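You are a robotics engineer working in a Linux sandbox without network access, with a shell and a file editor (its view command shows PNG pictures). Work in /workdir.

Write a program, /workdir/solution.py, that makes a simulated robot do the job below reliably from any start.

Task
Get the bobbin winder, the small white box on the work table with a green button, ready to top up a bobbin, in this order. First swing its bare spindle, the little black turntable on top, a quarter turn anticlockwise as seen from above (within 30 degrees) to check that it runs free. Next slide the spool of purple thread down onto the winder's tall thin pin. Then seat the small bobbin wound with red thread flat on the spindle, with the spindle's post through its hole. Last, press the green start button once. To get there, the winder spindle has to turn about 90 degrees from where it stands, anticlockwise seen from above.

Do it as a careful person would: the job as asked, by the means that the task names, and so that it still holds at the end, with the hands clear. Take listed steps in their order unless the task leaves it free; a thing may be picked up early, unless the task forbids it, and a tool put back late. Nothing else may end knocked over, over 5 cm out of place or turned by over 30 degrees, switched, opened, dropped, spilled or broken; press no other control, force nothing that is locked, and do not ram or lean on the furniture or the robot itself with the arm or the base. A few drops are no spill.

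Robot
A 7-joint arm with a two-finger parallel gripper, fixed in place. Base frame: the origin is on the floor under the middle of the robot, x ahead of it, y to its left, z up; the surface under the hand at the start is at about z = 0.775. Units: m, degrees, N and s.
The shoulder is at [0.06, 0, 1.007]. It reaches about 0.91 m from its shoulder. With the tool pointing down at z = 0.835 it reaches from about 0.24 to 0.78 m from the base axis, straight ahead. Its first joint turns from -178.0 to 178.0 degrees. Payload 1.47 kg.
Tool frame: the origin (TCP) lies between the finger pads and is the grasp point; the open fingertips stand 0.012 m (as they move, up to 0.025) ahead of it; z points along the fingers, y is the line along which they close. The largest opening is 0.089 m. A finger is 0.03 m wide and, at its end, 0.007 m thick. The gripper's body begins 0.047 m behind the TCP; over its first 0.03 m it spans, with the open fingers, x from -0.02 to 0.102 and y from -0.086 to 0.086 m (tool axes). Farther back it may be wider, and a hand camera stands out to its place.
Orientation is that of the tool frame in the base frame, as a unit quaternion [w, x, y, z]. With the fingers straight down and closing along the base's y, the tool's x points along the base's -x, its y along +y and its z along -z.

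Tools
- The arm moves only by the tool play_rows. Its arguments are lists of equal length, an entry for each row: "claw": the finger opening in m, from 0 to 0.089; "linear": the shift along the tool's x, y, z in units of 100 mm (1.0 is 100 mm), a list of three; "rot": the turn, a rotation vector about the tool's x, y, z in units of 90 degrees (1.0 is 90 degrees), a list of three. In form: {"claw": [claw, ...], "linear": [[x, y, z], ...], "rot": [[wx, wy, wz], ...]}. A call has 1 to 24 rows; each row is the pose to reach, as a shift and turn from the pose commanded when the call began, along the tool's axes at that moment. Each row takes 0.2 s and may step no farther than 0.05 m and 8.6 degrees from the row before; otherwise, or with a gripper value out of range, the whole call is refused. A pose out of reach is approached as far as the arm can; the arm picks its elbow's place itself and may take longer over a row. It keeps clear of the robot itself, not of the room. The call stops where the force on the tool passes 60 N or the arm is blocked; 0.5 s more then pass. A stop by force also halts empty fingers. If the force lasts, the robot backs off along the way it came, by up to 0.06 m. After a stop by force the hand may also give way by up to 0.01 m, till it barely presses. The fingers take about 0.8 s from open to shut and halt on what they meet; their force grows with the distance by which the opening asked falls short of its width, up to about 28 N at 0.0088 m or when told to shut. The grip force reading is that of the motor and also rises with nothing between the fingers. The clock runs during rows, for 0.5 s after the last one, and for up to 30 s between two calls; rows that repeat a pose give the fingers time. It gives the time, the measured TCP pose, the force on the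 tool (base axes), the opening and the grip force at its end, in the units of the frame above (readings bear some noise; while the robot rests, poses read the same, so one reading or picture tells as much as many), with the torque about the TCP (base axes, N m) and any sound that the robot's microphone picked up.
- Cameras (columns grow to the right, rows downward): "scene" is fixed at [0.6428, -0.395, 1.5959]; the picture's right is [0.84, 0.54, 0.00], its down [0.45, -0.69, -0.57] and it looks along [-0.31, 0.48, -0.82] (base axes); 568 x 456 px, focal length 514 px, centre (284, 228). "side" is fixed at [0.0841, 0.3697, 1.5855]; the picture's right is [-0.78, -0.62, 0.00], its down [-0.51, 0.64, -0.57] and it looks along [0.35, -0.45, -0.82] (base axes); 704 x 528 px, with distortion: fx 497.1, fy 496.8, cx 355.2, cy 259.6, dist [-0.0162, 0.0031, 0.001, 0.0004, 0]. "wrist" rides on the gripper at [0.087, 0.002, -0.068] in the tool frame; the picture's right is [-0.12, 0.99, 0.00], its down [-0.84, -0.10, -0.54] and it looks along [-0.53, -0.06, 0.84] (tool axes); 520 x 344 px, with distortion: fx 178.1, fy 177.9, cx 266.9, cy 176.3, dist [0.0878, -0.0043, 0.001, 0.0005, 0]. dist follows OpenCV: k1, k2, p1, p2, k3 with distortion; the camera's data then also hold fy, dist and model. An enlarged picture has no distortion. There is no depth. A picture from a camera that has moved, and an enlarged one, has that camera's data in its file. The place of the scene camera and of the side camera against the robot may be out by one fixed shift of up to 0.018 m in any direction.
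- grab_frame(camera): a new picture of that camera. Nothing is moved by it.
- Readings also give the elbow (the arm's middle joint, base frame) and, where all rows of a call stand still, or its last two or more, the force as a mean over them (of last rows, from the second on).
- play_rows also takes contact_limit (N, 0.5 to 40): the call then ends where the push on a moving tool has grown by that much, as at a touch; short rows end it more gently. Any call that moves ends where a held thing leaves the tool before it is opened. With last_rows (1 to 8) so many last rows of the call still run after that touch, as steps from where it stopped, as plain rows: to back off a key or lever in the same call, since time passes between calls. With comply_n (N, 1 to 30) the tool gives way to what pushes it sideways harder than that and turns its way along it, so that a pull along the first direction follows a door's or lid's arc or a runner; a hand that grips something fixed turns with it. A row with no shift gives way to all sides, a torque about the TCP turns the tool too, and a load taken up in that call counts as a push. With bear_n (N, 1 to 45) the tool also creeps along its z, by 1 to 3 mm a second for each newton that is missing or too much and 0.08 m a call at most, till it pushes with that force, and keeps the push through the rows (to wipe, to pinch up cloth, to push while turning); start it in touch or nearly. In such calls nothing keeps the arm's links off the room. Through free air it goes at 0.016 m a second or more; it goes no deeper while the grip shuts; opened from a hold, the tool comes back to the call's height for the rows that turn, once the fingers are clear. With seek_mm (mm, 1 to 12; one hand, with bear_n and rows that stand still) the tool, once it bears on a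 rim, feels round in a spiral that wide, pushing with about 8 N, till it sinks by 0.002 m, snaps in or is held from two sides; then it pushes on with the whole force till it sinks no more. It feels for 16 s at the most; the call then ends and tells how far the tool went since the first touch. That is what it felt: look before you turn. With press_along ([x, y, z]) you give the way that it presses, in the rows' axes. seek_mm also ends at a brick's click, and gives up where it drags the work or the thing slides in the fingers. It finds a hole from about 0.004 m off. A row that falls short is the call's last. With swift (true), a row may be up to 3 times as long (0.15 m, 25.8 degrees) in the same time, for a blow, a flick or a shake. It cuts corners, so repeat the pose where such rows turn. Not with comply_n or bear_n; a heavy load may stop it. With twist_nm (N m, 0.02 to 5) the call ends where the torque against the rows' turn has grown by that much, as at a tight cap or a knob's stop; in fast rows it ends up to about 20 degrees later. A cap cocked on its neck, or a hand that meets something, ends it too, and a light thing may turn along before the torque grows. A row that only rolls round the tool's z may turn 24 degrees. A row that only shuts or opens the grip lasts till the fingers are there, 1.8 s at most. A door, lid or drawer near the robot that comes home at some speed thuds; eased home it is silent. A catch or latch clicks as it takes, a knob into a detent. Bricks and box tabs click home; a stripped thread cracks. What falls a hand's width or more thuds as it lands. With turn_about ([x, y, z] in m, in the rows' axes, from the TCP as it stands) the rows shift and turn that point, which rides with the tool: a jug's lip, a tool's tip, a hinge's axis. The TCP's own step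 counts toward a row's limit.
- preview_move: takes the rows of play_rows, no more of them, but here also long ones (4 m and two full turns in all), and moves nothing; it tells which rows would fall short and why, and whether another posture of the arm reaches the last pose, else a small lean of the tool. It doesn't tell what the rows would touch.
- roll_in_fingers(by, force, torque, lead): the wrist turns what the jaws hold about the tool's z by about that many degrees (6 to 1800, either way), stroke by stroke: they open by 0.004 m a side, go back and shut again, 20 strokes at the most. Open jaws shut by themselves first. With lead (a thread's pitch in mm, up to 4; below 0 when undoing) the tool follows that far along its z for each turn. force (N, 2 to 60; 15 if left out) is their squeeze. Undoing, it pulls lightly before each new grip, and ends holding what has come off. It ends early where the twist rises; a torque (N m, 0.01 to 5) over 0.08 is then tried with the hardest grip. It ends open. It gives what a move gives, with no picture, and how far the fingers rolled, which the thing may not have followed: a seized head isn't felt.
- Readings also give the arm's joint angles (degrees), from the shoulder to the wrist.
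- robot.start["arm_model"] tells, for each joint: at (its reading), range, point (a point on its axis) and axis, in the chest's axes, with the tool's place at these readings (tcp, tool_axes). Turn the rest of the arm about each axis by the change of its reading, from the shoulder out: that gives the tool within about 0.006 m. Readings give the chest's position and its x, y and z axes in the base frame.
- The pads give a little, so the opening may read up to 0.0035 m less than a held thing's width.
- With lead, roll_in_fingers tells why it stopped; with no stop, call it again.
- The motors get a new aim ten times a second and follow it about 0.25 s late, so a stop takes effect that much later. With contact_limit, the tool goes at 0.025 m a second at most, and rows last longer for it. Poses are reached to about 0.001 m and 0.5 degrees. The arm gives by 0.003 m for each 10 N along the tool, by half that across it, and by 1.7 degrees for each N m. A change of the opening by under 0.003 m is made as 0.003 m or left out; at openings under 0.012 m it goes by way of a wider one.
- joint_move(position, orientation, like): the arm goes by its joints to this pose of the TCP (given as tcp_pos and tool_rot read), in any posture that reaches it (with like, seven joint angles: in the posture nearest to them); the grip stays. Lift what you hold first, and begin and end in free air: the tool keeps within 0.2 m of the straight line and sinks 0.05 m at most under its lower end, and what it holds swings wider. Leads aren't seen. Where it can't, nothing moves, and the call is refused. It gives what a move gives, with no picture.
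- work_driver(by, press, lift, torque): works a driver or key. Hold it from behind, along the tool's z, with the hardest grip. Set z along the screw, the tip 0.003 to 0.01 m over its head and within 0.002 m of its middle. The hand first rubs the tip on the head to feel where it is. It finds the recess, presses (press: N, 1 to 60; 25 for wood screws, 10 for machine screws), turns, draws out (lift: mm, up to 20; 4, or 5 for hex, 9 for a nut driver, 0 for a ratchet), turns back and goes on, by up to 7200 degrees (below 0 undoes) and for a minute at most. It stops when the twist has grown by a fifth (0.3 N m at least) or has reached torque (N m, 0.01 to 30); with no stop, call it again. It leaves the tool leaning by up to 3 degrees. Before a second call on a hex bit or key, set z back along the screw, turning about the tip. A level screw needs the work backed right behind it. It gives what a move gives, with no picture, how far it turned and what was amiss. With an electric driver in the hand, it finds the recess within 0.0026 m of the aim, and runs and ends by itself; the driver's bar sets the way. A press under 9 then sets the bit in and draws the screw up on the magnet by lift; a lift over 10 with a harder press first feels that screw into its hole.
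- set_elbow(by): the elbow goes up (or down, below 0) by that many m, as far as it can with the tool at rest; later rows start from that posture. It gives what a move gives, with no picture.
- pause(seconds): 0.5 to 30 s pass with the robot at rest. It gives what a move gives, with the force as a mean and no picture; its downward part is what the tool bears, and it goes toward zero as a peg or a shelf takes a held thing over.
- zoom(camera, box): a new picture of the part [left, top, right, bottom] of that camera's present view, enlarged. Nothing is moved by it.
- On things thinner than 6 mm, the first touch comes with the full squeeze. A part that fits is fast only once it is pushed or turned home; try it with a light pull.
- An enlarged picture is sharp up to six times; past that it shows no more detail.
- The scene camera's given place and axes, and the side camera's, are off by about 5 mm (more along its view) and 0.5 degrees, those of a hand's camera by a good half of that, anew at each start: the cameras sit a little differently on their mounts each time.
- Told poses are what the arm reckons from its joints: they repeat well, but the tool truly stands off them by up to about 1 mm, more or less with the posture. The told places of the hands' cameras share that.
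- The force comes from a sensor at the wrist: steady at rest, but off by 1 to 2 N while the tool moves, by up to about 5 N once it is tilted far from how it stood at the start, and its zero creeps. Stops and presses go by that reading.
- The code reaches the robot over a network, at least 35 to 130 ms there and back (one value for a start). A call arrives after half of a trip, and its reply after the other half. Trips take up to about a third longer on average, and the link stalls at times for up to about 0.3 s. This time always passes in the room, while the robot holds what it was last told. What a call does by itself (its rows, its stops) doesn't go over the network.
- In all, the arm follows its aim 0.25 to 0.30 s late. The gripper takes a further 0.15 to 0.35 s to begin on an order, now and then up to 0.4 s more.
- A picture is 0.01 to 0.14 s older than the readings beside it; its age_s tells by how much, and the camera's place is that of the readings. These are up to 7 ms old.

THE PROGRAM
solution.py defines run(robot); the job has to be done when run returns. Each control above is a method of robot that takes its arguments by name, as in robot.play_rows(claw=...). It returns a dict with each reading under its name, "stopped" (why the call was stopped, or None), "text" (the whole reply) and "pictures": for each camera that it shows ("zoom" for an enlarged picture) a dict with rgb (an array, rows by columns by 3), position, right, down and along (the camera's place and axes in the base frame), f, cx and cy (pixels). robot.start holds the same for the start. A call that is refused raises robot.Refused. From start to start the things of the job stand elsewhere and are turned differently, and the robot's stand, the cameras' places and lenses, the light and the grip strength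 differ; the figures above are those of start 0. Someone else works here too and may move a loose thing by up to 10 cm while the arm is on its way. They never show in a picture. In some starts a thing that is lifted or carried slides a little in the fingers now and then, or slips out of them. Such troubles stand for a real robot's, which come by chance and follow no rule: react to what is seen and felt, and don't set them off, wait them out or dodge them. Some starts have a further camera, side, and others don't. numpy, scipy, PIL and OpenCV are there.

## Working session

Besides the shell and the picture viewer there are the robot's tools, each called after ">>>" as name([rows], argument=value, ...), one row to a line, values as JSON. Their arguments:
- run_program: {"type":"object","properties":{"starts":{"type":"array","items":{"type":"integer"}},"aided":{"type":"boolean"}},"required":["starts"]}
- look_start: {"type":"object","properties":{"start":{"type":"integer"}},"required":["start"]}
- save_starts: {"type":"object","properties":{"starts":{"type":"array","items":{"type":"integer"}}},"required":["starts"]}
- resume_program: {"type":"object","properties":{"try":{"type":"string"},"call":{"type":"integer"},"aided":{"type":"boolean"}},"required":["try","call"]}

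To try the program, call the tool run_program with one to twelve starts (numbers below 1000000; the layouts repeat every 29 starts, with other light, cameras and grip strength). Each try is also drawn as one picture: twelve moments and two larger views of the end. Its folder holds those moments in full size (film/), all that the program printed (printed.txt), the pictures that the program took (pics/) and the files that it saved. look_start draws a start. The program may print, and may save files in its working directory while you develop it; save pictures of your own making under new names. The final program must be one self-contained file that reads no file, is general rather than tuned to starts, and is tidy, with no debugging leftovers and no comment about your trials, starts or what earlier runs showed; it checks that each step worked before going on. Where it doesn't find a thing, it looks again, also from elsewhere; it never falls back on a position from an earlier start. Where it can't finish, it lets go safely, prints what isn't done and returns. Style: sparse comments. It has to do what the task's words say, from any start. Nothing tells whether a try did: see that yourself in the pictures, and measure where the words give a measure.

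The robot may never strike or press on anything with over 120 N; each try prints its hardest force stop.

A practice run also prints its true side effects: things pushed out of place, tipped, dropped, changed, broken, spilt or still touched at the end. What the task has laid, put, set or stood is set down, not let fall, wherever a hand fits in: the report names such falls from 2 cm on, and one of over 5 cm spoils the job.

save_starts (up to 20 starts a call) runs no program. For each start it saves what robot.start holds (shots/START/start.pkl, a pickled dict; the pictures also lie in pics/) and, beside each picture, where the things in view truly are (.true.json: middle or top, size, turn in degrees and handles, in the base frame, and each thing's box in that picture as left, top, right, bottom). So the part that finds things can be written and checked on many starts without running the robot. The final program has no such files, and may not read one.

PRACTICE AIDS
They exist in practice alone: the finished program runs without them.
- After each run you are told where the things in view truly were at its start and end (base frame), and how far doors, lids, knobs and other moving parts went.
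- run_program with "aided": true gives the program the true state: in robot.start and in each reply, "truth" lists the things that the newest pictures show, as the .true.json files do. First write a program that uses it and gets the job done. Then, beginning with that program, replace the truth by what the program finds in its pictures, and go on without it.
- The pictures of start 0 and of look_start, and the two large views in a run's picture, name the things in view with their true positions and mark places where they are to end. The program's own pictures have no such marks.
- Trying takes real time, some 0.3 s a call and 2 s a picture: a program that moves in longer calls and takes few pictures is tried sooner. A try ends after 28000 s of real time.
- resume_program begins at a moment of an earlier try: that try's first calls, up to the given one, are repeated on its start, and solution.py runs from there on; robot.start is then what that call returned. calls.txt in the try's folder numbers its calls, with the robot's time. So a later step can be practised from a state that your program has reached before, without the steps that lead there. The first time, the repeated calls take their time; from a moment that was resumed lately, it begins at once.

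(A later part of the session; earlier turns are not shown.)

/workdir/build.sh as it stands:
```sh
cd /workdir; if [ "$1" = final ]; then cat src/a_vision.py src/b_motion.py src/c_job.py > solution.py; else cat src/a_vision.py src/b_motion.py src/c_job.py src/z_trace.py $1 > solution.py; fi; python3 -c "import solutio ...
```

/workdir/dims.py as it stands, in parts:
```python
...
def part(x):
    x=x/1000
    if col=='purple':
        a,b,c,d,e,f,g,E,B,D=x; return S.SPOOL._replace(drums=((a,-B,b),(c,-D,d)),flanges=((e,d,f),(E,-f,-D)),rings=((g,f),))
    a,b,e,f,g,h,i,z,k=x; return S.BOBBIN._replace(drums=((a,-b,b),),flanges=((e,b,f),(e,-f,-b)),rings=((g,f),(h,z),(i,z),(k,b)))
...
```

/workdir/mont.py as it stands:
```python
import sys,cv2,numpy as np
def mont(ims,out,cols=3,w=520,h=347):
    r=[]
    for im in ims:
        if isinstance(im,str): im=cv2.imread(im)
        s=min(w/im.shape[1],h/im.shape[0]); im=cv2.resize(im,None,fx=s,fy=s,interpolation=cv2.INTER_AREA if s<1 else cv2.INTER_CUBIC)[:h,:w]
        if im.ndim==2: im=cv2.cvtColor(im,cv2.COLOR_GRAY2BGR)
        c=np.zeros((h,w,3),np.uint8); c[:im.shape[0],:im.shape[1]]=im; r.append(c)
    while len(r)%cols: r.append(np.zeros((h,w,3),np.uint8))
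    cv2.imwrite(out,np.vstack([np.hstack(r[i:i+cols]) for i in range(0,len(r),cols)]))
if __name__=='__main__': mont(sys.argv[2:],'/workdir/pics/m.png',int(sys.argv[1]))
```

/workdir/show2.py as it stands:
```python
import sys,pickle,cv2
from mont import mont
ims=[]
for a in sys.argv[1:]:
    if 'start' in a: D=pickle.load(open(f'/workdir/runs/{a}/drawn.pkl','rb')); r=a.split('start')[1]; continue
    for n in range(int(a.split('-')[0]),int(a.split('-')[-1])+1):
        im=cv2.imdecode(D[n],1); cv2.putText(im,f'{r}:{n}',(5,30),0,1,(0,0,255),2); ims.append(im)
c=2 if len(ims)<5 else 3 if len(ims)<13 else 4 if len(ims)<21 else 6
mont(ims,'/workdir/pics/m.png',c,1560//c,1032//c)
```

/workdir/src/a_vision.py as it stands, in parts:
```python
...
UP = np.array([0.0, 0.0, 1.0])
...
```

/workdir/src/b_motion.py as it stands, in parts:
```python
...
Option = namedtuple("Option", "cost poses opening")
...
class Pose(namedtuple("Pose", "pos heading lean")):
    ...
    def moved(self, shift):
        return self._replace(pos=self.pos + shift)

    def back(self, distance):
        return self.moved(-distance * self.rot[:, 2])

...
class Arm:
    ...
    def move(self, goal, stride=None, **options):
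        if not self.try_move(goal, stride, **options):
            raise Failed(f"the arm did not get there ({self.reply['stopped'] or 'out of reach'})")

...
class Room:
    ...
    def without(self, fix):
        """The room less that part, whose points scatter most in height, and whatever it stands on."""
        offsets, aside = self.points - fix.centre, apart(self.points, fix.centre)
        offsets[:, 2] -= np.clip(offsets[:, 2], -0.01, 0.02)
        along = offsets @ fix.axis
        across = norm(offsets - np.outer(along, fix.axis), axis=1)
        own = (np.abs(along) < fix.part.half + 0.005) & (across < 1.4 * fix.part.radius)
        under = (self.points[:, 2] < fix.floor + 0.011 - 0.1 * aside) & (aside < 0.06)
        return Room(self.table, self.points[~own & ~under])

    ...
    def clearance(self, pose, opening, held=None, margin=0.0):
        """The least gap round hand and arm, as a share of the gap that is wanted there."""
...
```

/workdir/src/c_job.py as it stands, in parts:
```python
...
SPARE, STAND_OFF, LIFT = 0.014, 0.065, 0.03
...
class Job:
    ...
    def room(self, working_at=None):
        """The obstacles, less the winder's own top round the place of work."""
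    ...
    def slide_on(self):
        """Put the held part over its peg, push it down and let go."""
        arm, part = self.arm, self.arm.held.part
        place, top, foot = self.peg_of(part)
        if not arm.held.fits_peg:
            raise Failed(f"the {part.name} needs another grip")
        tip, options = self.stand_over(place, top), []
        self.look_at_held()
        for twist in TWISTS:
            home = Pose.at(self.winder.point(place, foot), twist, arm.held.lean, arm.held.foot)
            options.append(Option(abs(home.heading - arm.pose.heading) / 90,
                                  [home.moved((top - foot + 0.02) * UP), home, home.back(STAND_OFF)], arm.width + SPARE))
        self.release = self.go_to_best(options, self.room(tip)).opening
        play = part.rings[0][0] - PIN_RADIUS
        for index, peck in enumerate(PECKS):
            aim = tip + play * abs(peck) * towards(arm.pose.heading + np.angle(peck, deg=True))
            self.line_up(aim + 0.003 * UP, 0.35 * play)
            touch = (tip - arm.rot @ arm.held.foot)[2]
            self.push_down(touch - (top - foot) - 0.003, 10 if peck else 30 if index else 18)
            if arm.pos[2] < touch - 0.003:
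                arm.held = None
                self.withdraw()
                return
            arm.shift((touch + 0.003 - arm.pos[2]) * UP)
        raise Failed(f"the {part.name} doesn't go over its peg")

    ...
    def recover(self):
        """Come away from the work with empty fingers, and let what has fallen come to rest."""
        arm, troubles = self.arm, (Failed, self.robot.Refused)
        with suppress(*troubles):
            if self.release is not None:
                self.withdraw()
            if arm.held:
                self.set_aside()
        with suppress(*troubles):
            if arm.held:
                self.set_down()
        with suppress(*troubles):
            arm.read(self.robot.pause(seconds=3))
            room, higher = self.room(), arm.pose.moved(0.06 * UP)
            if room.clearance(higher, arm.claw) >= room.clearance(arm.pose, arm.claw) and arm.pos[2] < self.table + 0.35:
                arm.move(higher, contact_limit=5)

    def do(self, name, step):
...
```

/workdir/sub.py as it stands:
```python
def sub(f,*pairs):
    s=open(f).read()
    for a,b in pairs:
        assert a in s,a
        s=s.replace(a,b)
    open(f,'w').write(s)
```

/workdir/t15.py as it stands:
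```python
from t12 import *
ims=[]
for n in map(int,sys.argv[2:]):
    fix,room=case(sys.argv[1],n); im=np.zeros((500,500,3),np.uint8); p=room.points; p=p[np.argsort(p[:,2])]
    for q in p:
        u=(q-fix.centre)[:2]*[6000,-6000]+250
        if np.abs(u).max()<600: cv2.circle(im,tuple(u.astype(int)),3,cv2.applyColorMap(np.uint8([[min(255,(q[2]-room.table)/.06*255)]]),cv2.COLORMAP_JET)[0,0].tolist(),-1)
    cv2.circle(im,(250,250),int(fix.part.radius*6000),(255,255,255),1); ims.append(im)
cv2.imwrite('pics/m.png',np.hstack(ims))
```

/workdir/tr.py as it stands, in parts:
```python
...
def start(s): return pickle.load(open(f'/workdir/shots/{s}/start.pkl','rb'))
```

>>> run_program(starts=[5,8,9,30], aided=true)

```text
start 5: the program ran to its end; ended at 496 s after 312 calls; force stops 0; side effects: none; picture: runs/021_start5/film.png
truly, at the start (base frame, m): winder spindle middle [0.64, 0.012, 0.797], turned to -0.0 degrees (shut 0.0, open 360.0); thread spool middle [0.478, -0.028, 0.776], turned -25.0 degrees; winder spool pin top [0.646, -0.083, 0.794], turned -177.0 degrees; wound bobbin middle [0.385, 0.406, 0.755], turned 129.0 degrees; winder bobbin seat top [0.64, 0.012, 0.796], turned -177.0 degrees; winder start button middle [0.616, -0.035, 0.797], slid to -0.0 (shut 0.0, open 0.003); lid middle [0.364, -0.292, 0.865], turned 157.0 degrees; bead jar middle [0.364, -0.292, 0.823], turned 157.0 degrees; bobbin winder plug middle [0.545, -0.249, 0.814], turned 93.0 degrees; cream hoop middle [0.476, -0.416, 0.785], turned -69.0 degrees; bobbin winder cord middle [0.667, -0.209, 0.791]; bead dish middle [0.701, -0.358, 0.795], turned 148.0 degrees
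truly, at the end (base frame, m): winder spindle middle [0.641, 0.012, 0.797], turned to 97.3 degrees (shut 0.0, open 360.0); thread spool middle [0.647, -0.083, 0.821], turned -32.0 degrees; winder spool pin top [0.646, -0.083, 0.794], turned -177.0 degrees; wound bobbin middle [0.641, 0.012, 0.802], turned -141.0 degrees; winder bobbin seat top [0.641, 0.012, 0.796], turned -177.0 degrees; winder start button middle [0.616, -0.035, 0.797], slid to -0.0 (shut 0.0, open 0.003); snap press lever middle [0.598, 0.222, 0.978], turned to -0.0 degrees (shut 0.0, open 50.0); press ram middle [0.619, 0.206, 0.871], slid to -0.0 (shut 0.0, open 0.024); lid middle [0.364, -0.292, 0.865], turned 157.0 degrees; thread spool middle [0.542, 0.071, 0.776], turned 42.0 degrees; bobbin winder plug middle [0.545, -0.249, 0.814], turned 93.0 degrees
truly, parts that move: winder spindle turns from 0 (shut) to 360 (open) degrees: -0 at the start, -0 to 97.9 on the way, 97.3 at the end; winder start button slides from 0 (shut) to 3 (open) mm: -0 at the start, -0 to 3 on the way, -0 at the end; snap press lever turns from 0 (shut) to 50 (open) degrees: -0 at the start, -0 to -0 on the way, -0 at the end; press ram slides from 0 (shut) to 24 (open) mm: -0 at the start, -0 to -0 on the way, -0 at the end
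Trying to slide the spool onto the pin: there is no room for the hand.
Trying to seat the bobbin: test drop.
The winder is ready and started.
END calls 312 pictures 98

start 8: the program ran to its end; ended at 546 s after 330 calls; force stops 0; side effects: none; picture: runs/021_start8/film.png
truly, at the start (base frame, m): winder spindle middle [0.645, -0.064, 0.796], turned to -0.0 degrees (shut 0.0, open 360.0); thread spool middle [0.377, -0.095, 0.776], turned -69.0 degrees; winder spool pin top [0.642, -0.159, 0.794], turned 179.0 degrees; wound bobbin middle [0.47, 0.372, 0.755], turned -171.0 degrees; winder bobbin seat top [0.645, -0.064, 0.796], turned 179.0 degrees; winder start button middle [0.616, -0.108, 0.797], slid to -0.0 (shut 0.0, open 0.003); snap press lever middle [0.619, 0.149, 0.978], turned to -0.0 degrees (shut 0.0, open 50.0); press ram middle [0.639, 0.131, 0.871], slid to -0.0 (shut 0.0, open 0.024); thread spool middle [0.551, 0.003, 0.776], turned 37.0 degrees; lid middle [0.324, -0.312, 0.865], turned -141.0 degrees; thread spool middle [0.567, 0.248, 0.776], turned -152.0 degrees; bobbin winder middle [0.643, -0.109, 0.794], turned 179.0 degrees; bead jar middle [0.324, -0.312, 0.823], turned -141.0 degrees
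truly, at the end (base frame, m): winder spindle middle [0.645, -0.064, 0.796], turned to 87.2 degrees (shut 0.0, open 360.0); thread spool middle [0.642, -0.16, 0.821], turned -31.0 degrees; winder spool pin top [0.642, -0.159, 0.794], turned 179.0 degrees; wound bobbin middle [0.645, -0.064, 0.802], turned -59.0 degrees; winder bobbin seat top [0.645, -0.064, 0.796], turned 179.0 degrees; winder start button middle [0.617, -0.108, 0.797], slid to -0.0 (shut 0.0, open 0.003); snap press lever middle [0.619, 0.149, 0.978], turned to -0.0 degrees (shut 0.0, open 50.0); press ram middle [0.639, 0.131, 0.871], slid to -0.0 (shut 0.0, open 0.024); lid middle [0.324, -0.312, 0.865], turned -141.0 degrees; thread spool middle [0.551, 0.003, 0.776], turned 37.0 degrees
truly, parts that move: winder spindle turns from 0 (shut) to 360 (open) degrees: -0 at the start, -0 to 90.9 on the way, 87.2 at the end; winder start button slides from 0 (shut) to 3 (open) mm: -0 at the start, -0 to 3 on the way, -0 at the end; snap press lever turns from 0 (shut) to 50 (open) degrees: -0 at the start, -0 to -0 on the way, -0 at the end; press ram slides from 0 (shut) to 24 (open) mm: -0 at the start, -0 to -0 on the way, -0 at the end; sewing machine foot lever turns from 0 (shut) to 55 (open) degrees: 0.8 at the start, 0.8 to 0.8 on the way, 0.8 at the end; sewing machine presser foot slides from 0 (shut) to 18 (open) mm: 0.3 at the start, 0.3 to 0.3 on the way, 0.3 at the end
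Trying to slide the spool onto the pin: there is no room for the hand.
Trying to seat the bobbin: test drop.
The winder is ready and started.
END calls 330 pictures 106

start 9: the program ran to its end; ended at 729 s after 423 calls; force stops 0; side effects: none; picture: runs/021_start9/film.png
truly, at the start (base frame, m): winder spindle middle [0.449, 0.504, 0.795], turned to -0.0 degrees (shut 0.0, open 360.0); thread spool middle [0.174, 0.53, 0.775], turned -90.0 degrees; winder spool pin top [0.521, 0.442, 0.793], turned -131.0 degrees; wound bobbin middle [0.342, 0.358, 0.754], turned -14.0 degrees; winder bobbin seat top [0.449, 0.504, 0.795], turned -131.0 degrees; winder start button middle [0.466, 0.454, 0.796], slid to -0.0 (shut 0.0, open 0.003); lid middle [0.431, 0.16, 0.864], turned -83.0 degrees; bead jar middle [0.431, 0.16, 0.822], turned -83.0 degrees; bobbin winder plug middle [0.569, 0.254, 0.813], turned 139.0 degrees; cream hoop middle [0.579, 0.075, 0.784], turned -7.0 degrees
truly, at the end (base frame, m): winder spindle middle [0.449, 0.504, 0.795], turned to 90.4 degrees (shut 0.0, open 360.0); thread spool middle [0.52, 0.442, 0.82], turned -39.0 degrees; winder spool pin top [0.521, 0.442, 0.793], turned -131.0 degrees; wound bobbin middle [0.449, 0.504, 0.801], turned 76.0 degrees; winder bobbin seat top [0.449, 0.504, 0.795], turned -131.0 degrees; winder start button middle [0.466, 0.454, 0.796], slid to -0.0 (shut 0.0, open 0.003); snap press lever middle [0.269, 0.62, 0.977], turned to -0.0 degrees (shut 0.0, open 50.0); lid middle [0.431, 0.16, 0.864], turned -83.0 degrees; bead jar middle [0.431, 0.16, 0.822], turned -83.0 degrees; press ram middle [0.296, 0.624, 0.869], slid to -0.0 (shut 0.0, open 0.024)
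truly, parts that move: winder spindle turns from 0 (shut) to 360 (open) degrees: -0 at the start, -0 to 90.4 on the way, 90.4 at the end; winder start button slides from 0 (shut) to 3 (open) mm: -0 at the start, -0 to 3 on the way, -0 at the end; snap press lever turns from 0 (shut) to 50 (open) degrees: -0 at the start, -0 to -0 on the way, -0 at the end; press ram slides from 0 (shut) to 24 (open) mm: -0 at the start, -0 to -0 on the way, -0 at the end
Trying to slide the spool onto the pin: there is no room for the hand.
Trying to slide the spool onto the pin: the purple spool is no longer where it was.
Trying to slide the spool onto the pin: there is no room for the hand.
Trying to slide the spool onto the pin: the purple spool slipped out of the fingers.
Trying to seat the bobbin: test drop.
The winder is ready and started.
END calls 423 pictures 145

start 30: the program ran to its end; ended at 537 s after 327 calls; force stops 0; side effects: none; picture: runs/021_start30/film.png
truly, at the start (base frame, m): winder spindle middle [0.631, -0.153, 0.789], turned to -0.0 degrees (shut 0.0, open 360.0); thread spool middle [0.388, -0.201, 0.768], turned 74.0 degrees; winder spool pin top [0.621, -0.247, 0.786], turned 174.0 degrees; wound bobbin middle [0.515, 0.028, 0.747], turned -162.0 degrees; winder bobbin seat top [0.631, -0.153, 0.788], turned 174.0 degrees; winder start button middle [0.599, -0.194, 0.789], slid to -0.0 (shut 0.0, open 0.003); snap press lever middle [0.624, 0.062, 0.97], turned to -0.0 degrees (shut 0.0, open 50.0); press ram middle [0.642, 0.042, 0.863], slid to -0.0 (shut 0.0, open 0.024); thread spool middle [0.58, 0.165, 0.768], turned -157.0 degrees; thread spool middle [0.544, -0.078, 0.768], turned 32.0 degrees; thread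 spool middle [0.636, 0.174, 0.768], turned 165.0 degrees; snap stud middle [0.536, 0.269, 0.748], turned 155.0 degrees; snap stud middle [0.568, 0.254, 0.748], turned 155.0 degrees; stud dish middle [0.559, 0.278, 0.747], turned 155.0 degrees
truly, at the end (base frame, m): winder spindle middle [0.631, -0.152, 0.789], turned to 80.9 degrees (shut 0.0, open 360.0); thread spool middle [0.621, -0.247, 0.813], turned 76.0 degrees; winder spool pin top [0.621, -0.247, 0.786], turned 174.0 degrees; wound bobbin middle [0.631, -0.152, 0.794], turned -24.0 degrees; winder bobbin seat top [0.631, -0.152, 0.788], turned 174.0 degrees; winder start button middle [0.599, -0.194, 0.789], slid to -0.0 (shut 0.0, open 0.003); snap press lever middle [0.624, 0.062, 0.97], turned to -0.0 degrees (shut 0.0, open 50.0); press ram middle [0.642, 0.042, 0.863], slid to -0.0 (shut 0.0, open 0.024); thread spool middle [0.544, -0.078, 0.768], turned 32.0 degrees
truly, parts that move: winder spindle turns from 0 (shut) to 360 (open) degrees: -0 at the start, -0 to 90.3 on the way, 80.9 at the end; winder start button slides from 0 (shut) to 3 (open) mm: -0 at the start, -0 to 3 on the way, -0 at the end; snap press lever turns from 0 (shut) to 50 (open) degrees: -0 at the start, -0 to -0 on the way, -0 at the end; press ram slides from 0 (shut) to 24 (open) mm: -0 at the start, -0 to -0 on the way, -0 at the end
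Trying to slide the spool onto the pin: there is no room for the hand.
Trying to seat the bobbin: test drop.
The winder is ready and started.
END calls 327 pictures 98
```

```bash
cd /workdir && for s in 5 8 9 30; do echo == $s; grep "pick_up\|Trying\|!\|set_aside" runs/021_start$s/trace.txt | grep -v "fall short" | cut -c1-150; done
```

```text
== 5
  98  > pick_up Fix(purple [478.6 -28.1 777. ] tilt 0.1 m0.68 #39 err[ 0.6 -0.1  1. ]) 103.1 0
Trying to slide the spool onto the pin: there is no room for the hand.
 109  > set_aside 
 110   ! play_rows stopped in row 15: the force on the tool changed by as much as was asked; the commanded pose now lies on the row's line, as far alo
 140  > pick_up Fix(purple [478.8 -28.1 776.6] tilt 0.1 m0.72 #55 err[ 0.8 -0.1  0.6]) 103.1 1
 207  > pick_up Fix(red [385.5 406.3 756.6] tilt 0.5 m0.80 #75 err[0.5 0.3 1.6]) -117.8 0
Trying to seat the bobbin: test drop.
 249  > pick_up Fix(red [476.  190.4 756.3] tilt 0.3 m0.68 #91 err[ 1.  -0.6  1.3]) -117.8 1
 303    ! play_rows None click [0.6172, -0.0356, 0.8225] [-2.6, -0.4, 6.2]
== 8
 105  > pick_up Fix(purple [376.4 -94.5 775.7] tilt 0.3 m0.61 #41 err[-0.6  0.5 -0.3]) 99.43 0
Trying to slide the spool onto the pin: there is no room for the hand.
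 115  > set_aside 
 116   ! play_rows stopped in row 14: the force on the tool changed by as much as was asked; the commanded pose now lies on the row's line, as far alo
 148  > pick_up Fix(purple [377.  -94.6 776.1] tilt 0.2 m0.60 #57 err[-1.   0.4  0.1]) 99.43 1
 221  > pick_up Fix(red [469.5 370.8 755.6] tilt 0.2 m0.83 #81 err[-0.5 -1.2  0.6]) -122.2 0
Trying to seat the bobbin: test drop.
 265  > pick_up Fix(red [444.8 172.2 756.1] tilt 0.5 m0.69 #97 err[-1.2 -0.8  1.1]) -122.2 1
 322    ! play_rows None click [0.6154, -0.1081, 0.8209] [-0.3, 0.0, 3.9]
== 9
  99  > pick_up Fix(purple [175.3 529.6 773.7] tilt 0.1 m0.73 #39 err[ 1.3 -0.4 -1.3]) 149 0
Trying to slide the spool onto the pin: there is no room for the hand.
 107  > set_aside 
 108   ! play_rows stopped in row 14: the force on the tool changed by as much as was asked; the commanded pose now lies on the row's line, as far alo
 139  > pick_up Fix(purple [174.9 529.8 773.7] tilt 0.2 m0.73 #55 err[ 0.9 -0.2 -1.3]) 149 1
Trying to slide the spool onto the pin: the purple spool is no longer where it was.
 170  > pick_up Fix(purple [106.9 478.8 762.1] tilt 89.5 m0.71 #70 err[ 0.9  0.8 -0.9]) 249 2
Trying to slide the spool onto the pin: there is no room for the hand.
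 198  > pick_up Fix(purple [106.3 477.9 762. ] tilt -89.8 m0.72 #84 err[ 0.3 -0.1 -1. ]) 49.04 3
 211     ! play_rows stopped in row 12: the held thing left the tool; the commanded pose is now the measured one thud, thud [0.1207, 0.3926, 0.9423] [
Trying to slide the spool onto the pin: the purple spool slipped out of the fingers.
 240  > pick_up Fix(purple [193.7 456.  773.2] tilt -0.1 m0.71 #100 err[ 1.7 -1.  -2.8]) 149 4
 309  > pick_up Fix(red [342.3 358.  753. ] tilt 0.1 m0.82 #121 err[ 0.3 -0.  -1. ]) -72.06 0
Trying to seat the bobbin: test drop.
 356  > pick_up Fix(red [361.2 363.9 753.3] tilt 0.2 m0.69 #138 err[19.2  5.9 -0.7]) -72.06 1
 414    ! play_rows None click [0.4657, 0.4543, 0.8199] [-1.3, -1.9, 6.3]
== 30
 103  > pick_up Fix(purple [ 388.2 -201.   768.8] tilt 0.2 m0.67 #39 err[0.2 0.  0.8]) 94.35 0
Trying to slide the spool onto the pin: there is no room for the hand.
 112  > set_aside 
 113   ! play_rows stopped in row 14: the force on the tool changed by as much as was asked; the commanded pose now lies on the row's line, as far alo
 145  > pick_up Fix(purple [ 388.1 -201.8  768.7] tilt 0.1 m0.67 #55 err[ 0.1 -0.8  0.7]) 94.35 1
 211  > pick_up Fix(red [514.5  27.2 748.6] tilt 0.2 m0.82 #75 err[-0.5 -0.8  1.6]) -127 0
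Trying to seat the bobbin: test drop.
 255  > pick_up Fix(red [481.  -22.5 748.6] tilt 0.1 m0.82 #91 err[ 0.  -1.5  1.6]) -127 1
 319    ! play_rows None click [0.5996, -0.1957, 0.8131] [0.1, -0.2, 1.2]
```

```bash
cd /workdir && n=$(grep -n "no longer where" runs/021_start9/trace.txt | head -1 | cut -d: -f1); sed -n "$((n-12)),$((n+62))p" runs/021_start9/trace.txt | grep -v " \. 0.0\|survey" | cut -c1-210; python3 show2.py 021_start9 55 56 69 70
```

```text
 133   > inspect purple [174.1 530.1 770.4] 149
 133     - route Pose([ 216.6  443.2 1208.5] h78 l31.9) [Pose([109.5 468.3 967. ] h153 l0.0), Pose([129.6 552.9 880.4] h153 l0.0)] 0.2s
 137    - go_to_best list84 = Opt(0.79 Pose([129.6 552.9 880.4] h153 l0.0) w40) clear 1.60 j[ 90  22  -8 103   4  55 -73] t231.1 
 138    - locate #54 purple [174.1 530.1 770.4] 0.04 = Fix(purple [175.3 529.7 773.4] tilt 0.2 m0.71 #54 err[ 1.3 -0.3 -1.6])  
 139    - locate #55 purple [175.3 529.7 773.4] 0.008 = Fix(purple [174.9 529.8 773.7] tilt 0.2 m0.73 #55 err[ 0.9 -0.2 -1.3])  
 139   < inspect  = Fix(purple [174.9 529.8 773.7] tilt 0.2 m0.73 #55 err[ 0.9 -0.2 -1.3])  (2s)
 139  < find  = Fix(purple [174.9 529.8 773.7] tilt 0.2 m0.73 #55 err[ 0.9 -0.2 -1.3])  (20s)
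 139  > pick_up Fix(purple [174.9 529.8 773.7] tilt 0.2 m0.73 #55 err[ 0.9 -0.2 -1.3]) 149 1
 142   - go_to_best list10710 = Opt(-0.14 Pose([185.8 517.7 850.5] h132 l12.0) w44) clear 1.49 j[ 82  17  -8 118  19  41 -73] t239.0 
 143   - locate #56 purple [174.9 529.8 773.7] 0.008 = None  
Trying to slide the spool onto the pin: the purple spool is no longer where it was.
 143 > recover 
 144 > put_on purple 2
 144  > find purple [185.7 517.5 851.2] 249
 146   - locate #58 purple [102.6 483.2 774. ] 0.02 = Fix(purple [105.1 477.9 761. ] tilt -89.9 m0.45 #58 err[-0.9 -0.1 -2. ])  
 149    - go_to_best [Opt(0.00 Pose([  99.6  440.5 1208.4] h85 l32.0) w89)] = Opt(0.00 Pose([  99.6  440.5 1208.4] h85 l32.0) w89) clear 12.86 j[ 79 -28   4 116   3  60  -2] t250.8 
 164   > inspect purple [104.3 478.1 762.2] 249
 168    - go_to_best list84 = Opt(0.16 Pose([104.3 478.1 872.2] h235 l0.0) w40) clear 3.18 j[  90    9   -6  123    1   48 -151] t289.3 
 169    - locate #69 purple [104.3 478.1 762.2] 0.04 = Fix(purple [107.  479.  761.4] tilt 89.7 m0.73 #69 err[ 1.   1.  -1.6])  
 170    - locate #70 purple [107.  479.  761.4] 0.008 = Fix(purple [106.9 478.8 762.1] tilt 89.5 m0.71 #70 err[ 0.9  0.8 -0.9])  
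 170   < inspect  = Fix(purple [106.9 478.8 762.1] tilt 89.5 m0.71 #70 err[ 0.9  0.8 -0.9])  
 170  < find  = Fix(purple [106.9 478.8 762.1] tilt 89.5 m0.71 #70 err[ 0.9  0.8 -0.9])  (21s)
 170  > pick_up Fix(purple [106.9 478.8 762.1] tilt 89.5 m0.71 #70 err[ 0.9  0.8 -0.9]) 249 2
Trying to slide the spool onto the pin: there is no room for the hand.
 170 > recover 
 172 > put_on purple 3
 172  > find purple [106.4 477.9 931.8] 49.04
 174   - locate #72 purple [102.7 483.2 774. ] 0.02 = Fix(purple [104.9 478.  761.3] tilt -89.9 m0.46 #72 err[-1.1 -0.  -1.7])  
 178    - go_to_best [Opt(0.00 Pose([  99.6  440.5 1208.4] h85 l32.0) w89)] = Opt(0.00 Pose([  99.6  440.5 1208.4] h85 l32.0) w89) clear 12.86 j[ 78 -29   5 117   4  60  -3] t309.5 
 193   > inspect purple [104.3 478.1 762.2] 49.04
 196    - go_to_best list84 = Opt(0.06 Pose([104.3 478.1 872.2] h55 l0.0) w40) clear 3.18 j[ 68   9  18 123  -4  48  33] t343.2 
 197    - locate #83 purple [104.3 478.1 762.2] 0.04 = Fix(purple [106.  477.5 761.1] tilt -89.9 m0.77 #83 err[ 0.  -0.5 -1.9])  
 198    - locate #84 purple [106.  477.5 761.1] 0.008 = Fix(purple [106.3 477.9 762. ] tilt -89.8 m0.72 #84 err[ 0.3 -0.1 -1. ])  
 198   < inspect  = Fix(purple [106.3 477.9 762. ] tilt -89.8 m0.72 #84 err[ 0.3 -0.1 -1. ])  
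 198  < find  = Fix(purple [106.3 477.9 762. ] tilt -89.8 m0.72 #84 err[ 0.3 -0.1 -1. ])  (20s)
 198  > pick_up Fix(purple [106.3 477.9 762. ] tilt -89.8 m0.72 #84 err[ 0.3 -0.1 -1. ]) 49.04 3
 201   - go_to_best list512 = Opt(9.61 Pose([ 55.  440.7 812.4] h36 l55.0) w44) clear 1.79 j[ 92  13  19 142 -88  56 148] t350.3 
 202   - locate #85 purple [106.3 477.9 762. ] 0.008 = Fix(purple [106.9 478.5 760.5] tilt -89.9 m0.70 #85 err[ 0.9  0.5 -2.5])  
 204   - settle [ 98.8 472.7 773.6] [ 0.  0. 65.] 0.0006 = None [-0.26, -0.37, -0.36] 
 206   - locate #86 purple [106.9 478.5 760.5] 0.008 = Fix(purple [106.9 478.6 761.2] tilt -88.9 m0.56 #86 err[ 0.9  0.6 -1.8])  
 208  > slide_on 
 208   > stand_over -0.0005-0.0951j 0.0432
 208     - route Pose([ 98.4 472.  803.5] h36 l54.9) [Pose([ 14.4 400.9 967. ] h36 l54.9), Pose([141.7 314.3 922.5] h149 l0.0), Pose([520.9 440.8 922.5] h149 l0.0)] 0.5s
 209     ! would fall short: row 2, 3, 4 (row 2: the arm would meet the robot's body; short by 0.079 m and 62.0 degrees; another posture of the arm reaches the l
 209     - route Pose([ 98.4 472.  803.5] h36 l54.9) [Pose([ 141.7  314.3 1077. ] h36 l54.9), Pose([520.9 440.8 922.5] h164 l0.0)] 0.6s
 211     ! play_rows stopped in row 12: the held thing left the tool; the commanded pose is now the measured one thud, thud [0.1207, 0.3926, 0.9423] [0.3, 0.1, -0.6]
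Trying to slide the spool onto the pin: the purple spool slipped out of the fingers.
 211 > recover 
 213 > put_on purple 4
 213  > find purple [ 120.1  392.2 1002.6] 149
 215   - locate #88 purple [179.5 461.  774. ] 0.02 = Fix(purple [193.1 456.1 770.2] tilt -0.6 m0.71 #88 err[ 1.1 -0.9 -5.8])  
 219    - go_to_best [Opt(0.00 Pose([ 181.5  420.1 1208.4] h74 l32.0) w89)] = Opt(0.00 Pose([ 181.5  420.1 1208.4] h74 l32.0) w89) clear 12.82 j[110 -33 -24 117 -22  63  17] t381.0 
 234   > inspect purple [193.2 456.1 770.2] 149
 238    - go_to_best list84 = Opt(0.00 Pose([193.2 456.1 880.2] h149 l0.0) w40) clear 3.16 j[125  12 -53 123  12  50 -84] t415.6 
 239    - locate #99 purple [193.2 456.1 770.2] 0.04 = Fix(purple [194.  455.8 772.8] tilt -0.2 m0.69 #99 err[ 2.  -1.2 -3.2])  
 240    - locate #100 purple [194.  455.8 772.8] 0.008 = Fix(purple [193.7 456.  773.2] tilt -0.1 m0.71 #100 err[ 1.7 -1.  -2.8])  
 240   < inspect  = Fix(purple [193.7 456.  773.2] tilt -0.1 m0.71 #100 err[ 1.7 -1.  -2.8])  
 240  < find  = Fix(purple [193.7 456.  773.2] tilt -0.1 m0.71 #100 err[ 1.7 -1.  -2.8])  (20s)
 240  > pick_up Fix(purple [193.7 456.  773.2] tilt -0.1 m0.71 #100 err[ 1.7 -1.  -2.8]) 149 4
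```

View /workdir/pics/m.png

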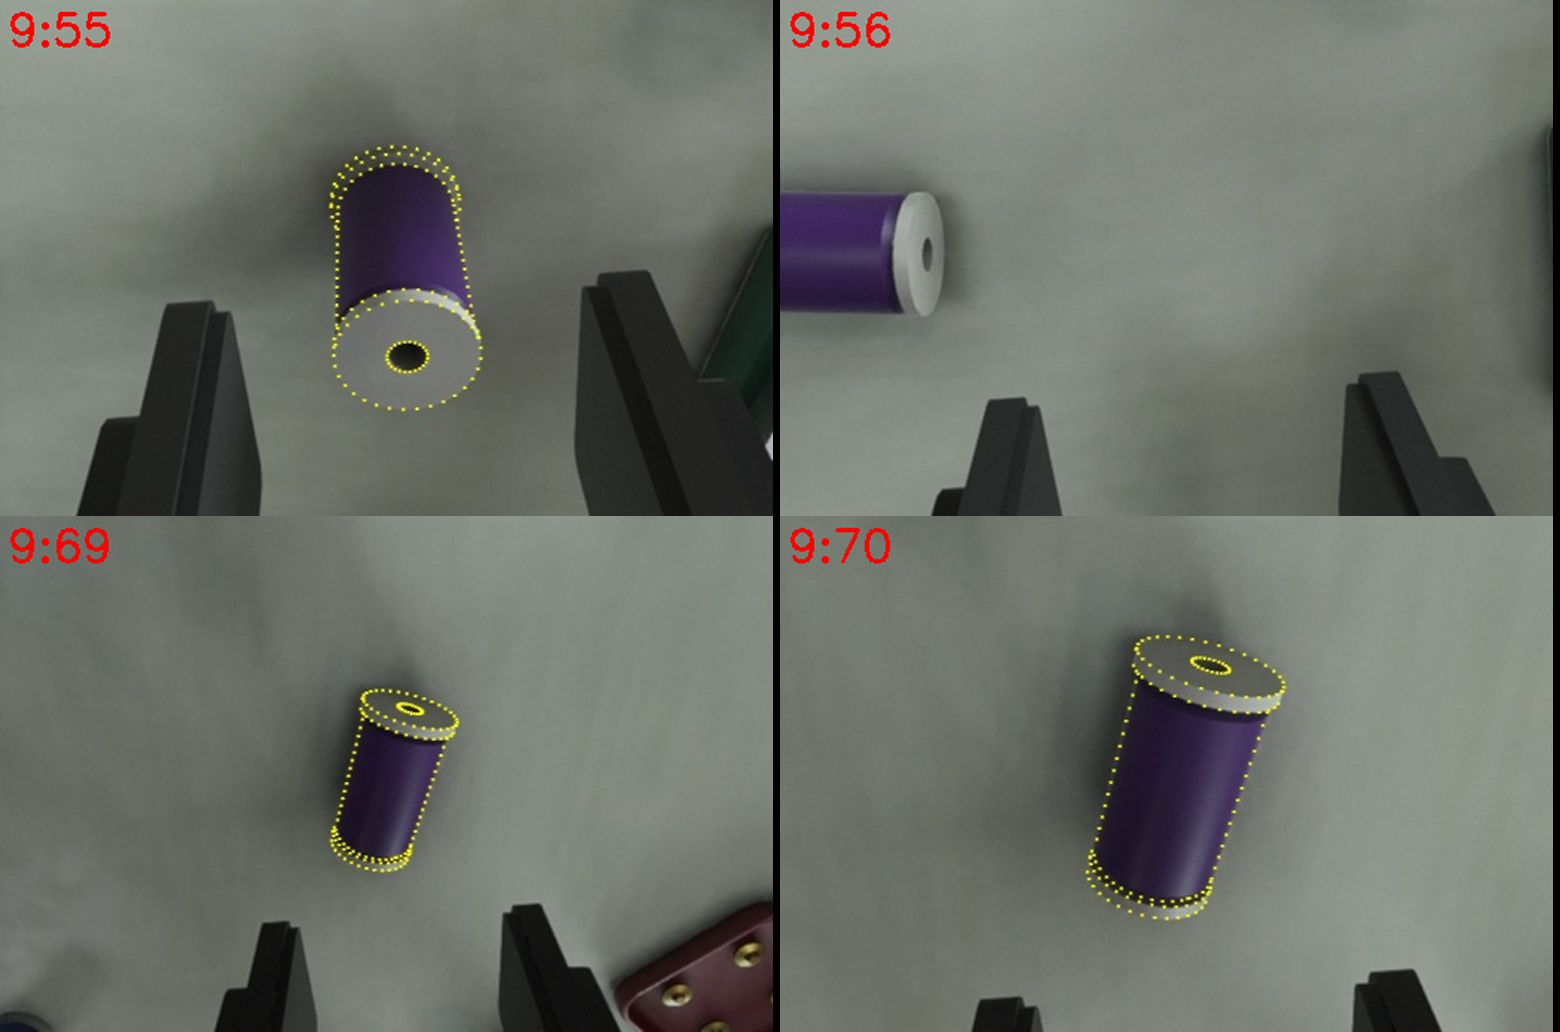

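```bash
cd /workdir && sed -i 's/cv2.applyColorMap(np.uint8(\[\[min(255,(q\[2\]-room.table)\/.06\*255)\]\]),cv2.COLORMAP_JET)\[0,0\].tolist()/JET[int(np.clip((q[2]-room.table)\/.1*255,0,255))]/; s/^ims=\[\]/ims=[]; JET=cv2.applyColorMap(np.arange(256,dtype=np.uint8)[None],cv2.COLORMAP_JET)[0].tolist()/; s/6000/3000/g' t15.py && timeout 200 python3 t12.py 021_start9 70 84 | cut -c1-150; timeout 100 python3 t15.py 021_start9 70 84
```

```text
70 [106.9 478.8 762.1] [0.81, 0.59, 0.01] 0.7090166976927978
   (216, 55) 4.1 451.1 -1.25 0 table box6 7.89 | box5 -1.25 [259.7 617.4 153.7] | arm [31, 58] low 244
   (36, -35) 7.0 454.0 -1.60 0 table box7 7.88 | box9 -1.60 [249.4 590.3 278.9] | arm [22, 38] low 313
   (126, -35) 9.7 456.7 0.00 2 table box7 1.96 | box0 0.00 [133.4 497.6  13.4] | arm [154, 192] low 263
   (36, 55) 9.7 456.7 0.00 2 table box1 2.19 | box1 0.00 [109.3 453.1  11.6] | arm [171, 202] low 206
   (-54, 55) 10.5 457.5 0.00 0 nolink
   (126, 55) 10.8 457.8 0.00 2 table box1 2.19 | box0 0.00 [133.4 497.6  13.4] | arm [191, 215] low 208
   (-54, -35) 11.4 458.4 0.00 2 table box7 1.96 | box0 0.00 [133.4 497.6  13.4] | arm [219, 252] low 232
   (216, -35) 11.5 458.5 0.00 2 table box7 1.96 | box0 0.00 [109.3 453.1  11.6] | arm [212, 251] low 235
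84 [106.3 477.9 762. ] [0.81, 0.59, -0.0] 0.7211563057909418
   (36, 55) 9.7 9.7 1.50 2 table box1 2.22 | box6 1.79 [ 12.1 381.7   8.7] | arm [175, 206] low 206
   (216, -35) 12.4 13.4 1.13 2 table box7 2.94 | box7 1.13 [ 12.1 381.7   8.7] | arm [222, 258] low 242
   (126, -35) 10.0 37.8 0.15 2 table box7 2.36 | box0 0.15 [134.3 497.1  12.4] | arm [154, 193] low 267
   (216, 55) 4.2 451.2 -1.25 0 table box6 7.90 | box5 -1.25 [259.7 617.4 153.7] | arm [31, 58] low 244
   (36, -35) 5.1 452.1 -1.58 0 table box7 7.89 | box9 -1.58 [249.4 590.3 278.9] | arm [23, 39] low 313
   (-54, -35) 9.4 456.4 0.00 2 table box7 1.97 | box0 0.00 [133.5 497.3  11.6] | arm [220, 254] low 232
   (-54, 55) 10.5 457.5 0.00 0 nolink
   (126, 55) 10.8 457.8 0.00 2 table box1 2.22 | box0 0.00 [133.5 497.3  11.6] | arm [235, 245] low 208
```

View /workdir/pics/m.png

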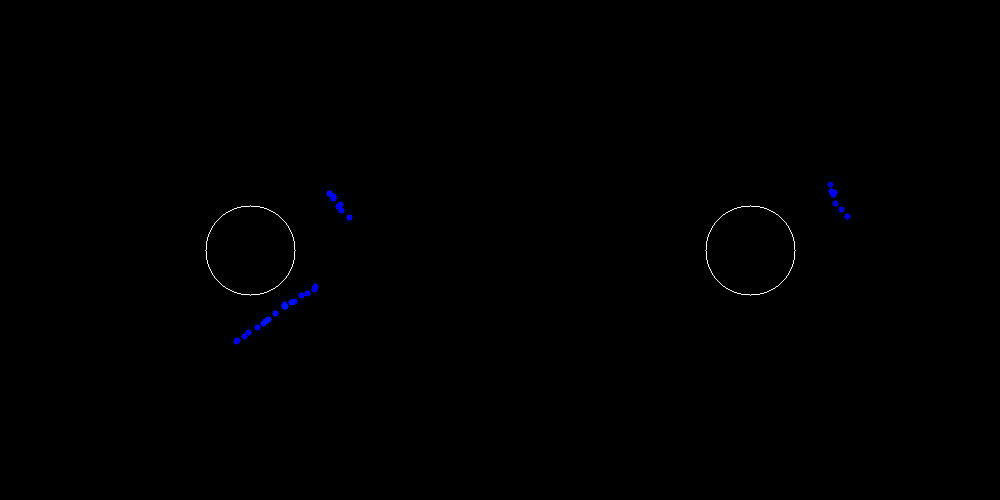

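```bash
cd /workdir && python3 - <<'E'
from sub import sub
sub('src/b_motion.py',('''        own = (np.abs(along) < fix.part.half + 0.005) & (across < 1.4 * fix.part.radius)
''','''        scatter = 0.001 + 0.2 * (fix.part.radius + fix.part.half)
        own = (np.abs(along) < fix.part.half + scatter) & (across < fix.part.radius + scatter)
'''))
E
timeout 200 python3 t12.py 021_start9 70 | cut -c1-100 | head -5;  timeout 500 python3 t12.py 017_start11 79 100 120 142 2>&1 | cut -c1-100 | awk '/^[0-9]/{c=0} c++<2'; bash build.sh final; awk 'length>120{print FILENAME": "FNR": "length}' src/[abc]*.py; python3 -m pyflakes solution.py 2>&1 | head
```

```text
70 [106.9 478.8 762.1] [0.81, 0.59, 0.01] 0.7090166976927978
   (-54, -35) 9.4 9.4 1.50 2 table box7 1.96 | box8 5.58 [162.5 241.6  22.6] | arm [219, 252] low 23
   (126, -35) 9.7 9.7 1.50 2 table box7 1.96 | box8 2.27 [ 37.  658.9  36.6] | arm [154, 192] low 26
   (36, 55) 9.7 9.7 1.50 2 table box1 2.19 | box9 5.99 [-79.4 178.  128.9] | arm [171, 202] low 206
   (126, 55) 10.8 10.8 1.50 2 table box1 2.19 | box9 5.32 [162.5 241.6  22.6] | arm [191, 215] low 2
79 [399.1 492.3 745.5] [-0.0, 0.0, 1.0] 0.7944305272969524
   (-95, 0) 0.1 4.8 0.58 0 table box0 9.00 | box9 1.31 [359.1 542.4 286.5] | arm [69, 95] low 339
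100 [399.2 492.4 744.9] [-0.01, 0.0, 1.0] 0.8059603254979877
   (-95, 0) 0.1 4.9 0.58 0 table box0 9.00 | box9 1.31 [359.1 542.4 286.5] | arm [69, 95] low 339
120 [399.4 492.3 745.5] [-0.01, 0.01, 1.0] 0.8103123285103795
   (-95, 0) 0.1 4.8 0.58 0 table box0 9.00 | box9 1.32 [359.1 542.4 286.5] | arm [69, 95] low 339
142 [399.  492.3 745.3] [-0.0, 0.0, 1.0] 0.8330384616037361
   (-95, 0) 0.1 4.8 0.58 0 table box0 9.00 | box9 1.31 [359.1 542.4 286.5] | arm [69, 95] low 339
1251 solution.py
src/c_job.py: 363: 121
src/c_job.py: 463: 121
python3.13: No module named pyflakes
```

```bash
cd /workdir && python3 - <<'E'
from sub import sub
sub('src/c_job.py',('''            options.append(Option(abs(home.heading - arm.pose.heading) / 90,
                                  [home.moved((top - foot + 0.02) * UP), home, home.back(STAND_OFF)], arm.width + SPARE))
''','''            poses = [home.moved((top - foot + 0.02) * UP), home, home.back(STAND_OFF)]
            options.append(Option(abs(home.heading - arm.pose.heading) / 90, poses, arm.width + SPARE))
'''),('''            room, higher = self.room(), arm.pose.moved(0.06 * UP)
            if room.clearance(higher, arm.claw) >= room.clearance(arm.pose, arm.claw) and arm.pos[2] < self.table + 0.35:
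                arm.move(higher, contact_limit=5)
''','''            room, low, higher = self.room(), arm.pos[2] < self.table + 0.35, arm.pose.moved(0.06 * UP)
            if low and room.clearance(higher, arm.claw) >= room.clearance(arm.pose, arm.claw):
                arm.move(higher, contact_limit=5)
'''))
E
cat > x_noside.py <<'E'

# ---- development test: work without the side camera
_run1 = _old_run


def _old_run(robot):
    robot.start = dict(robot.start, pictures={k: v for k, v in robot.start['pictures'].items() if k != 'side'})
    _run1(robot)
E
bash build.sh x_noside.py
```

```text
1404 solution.py
```

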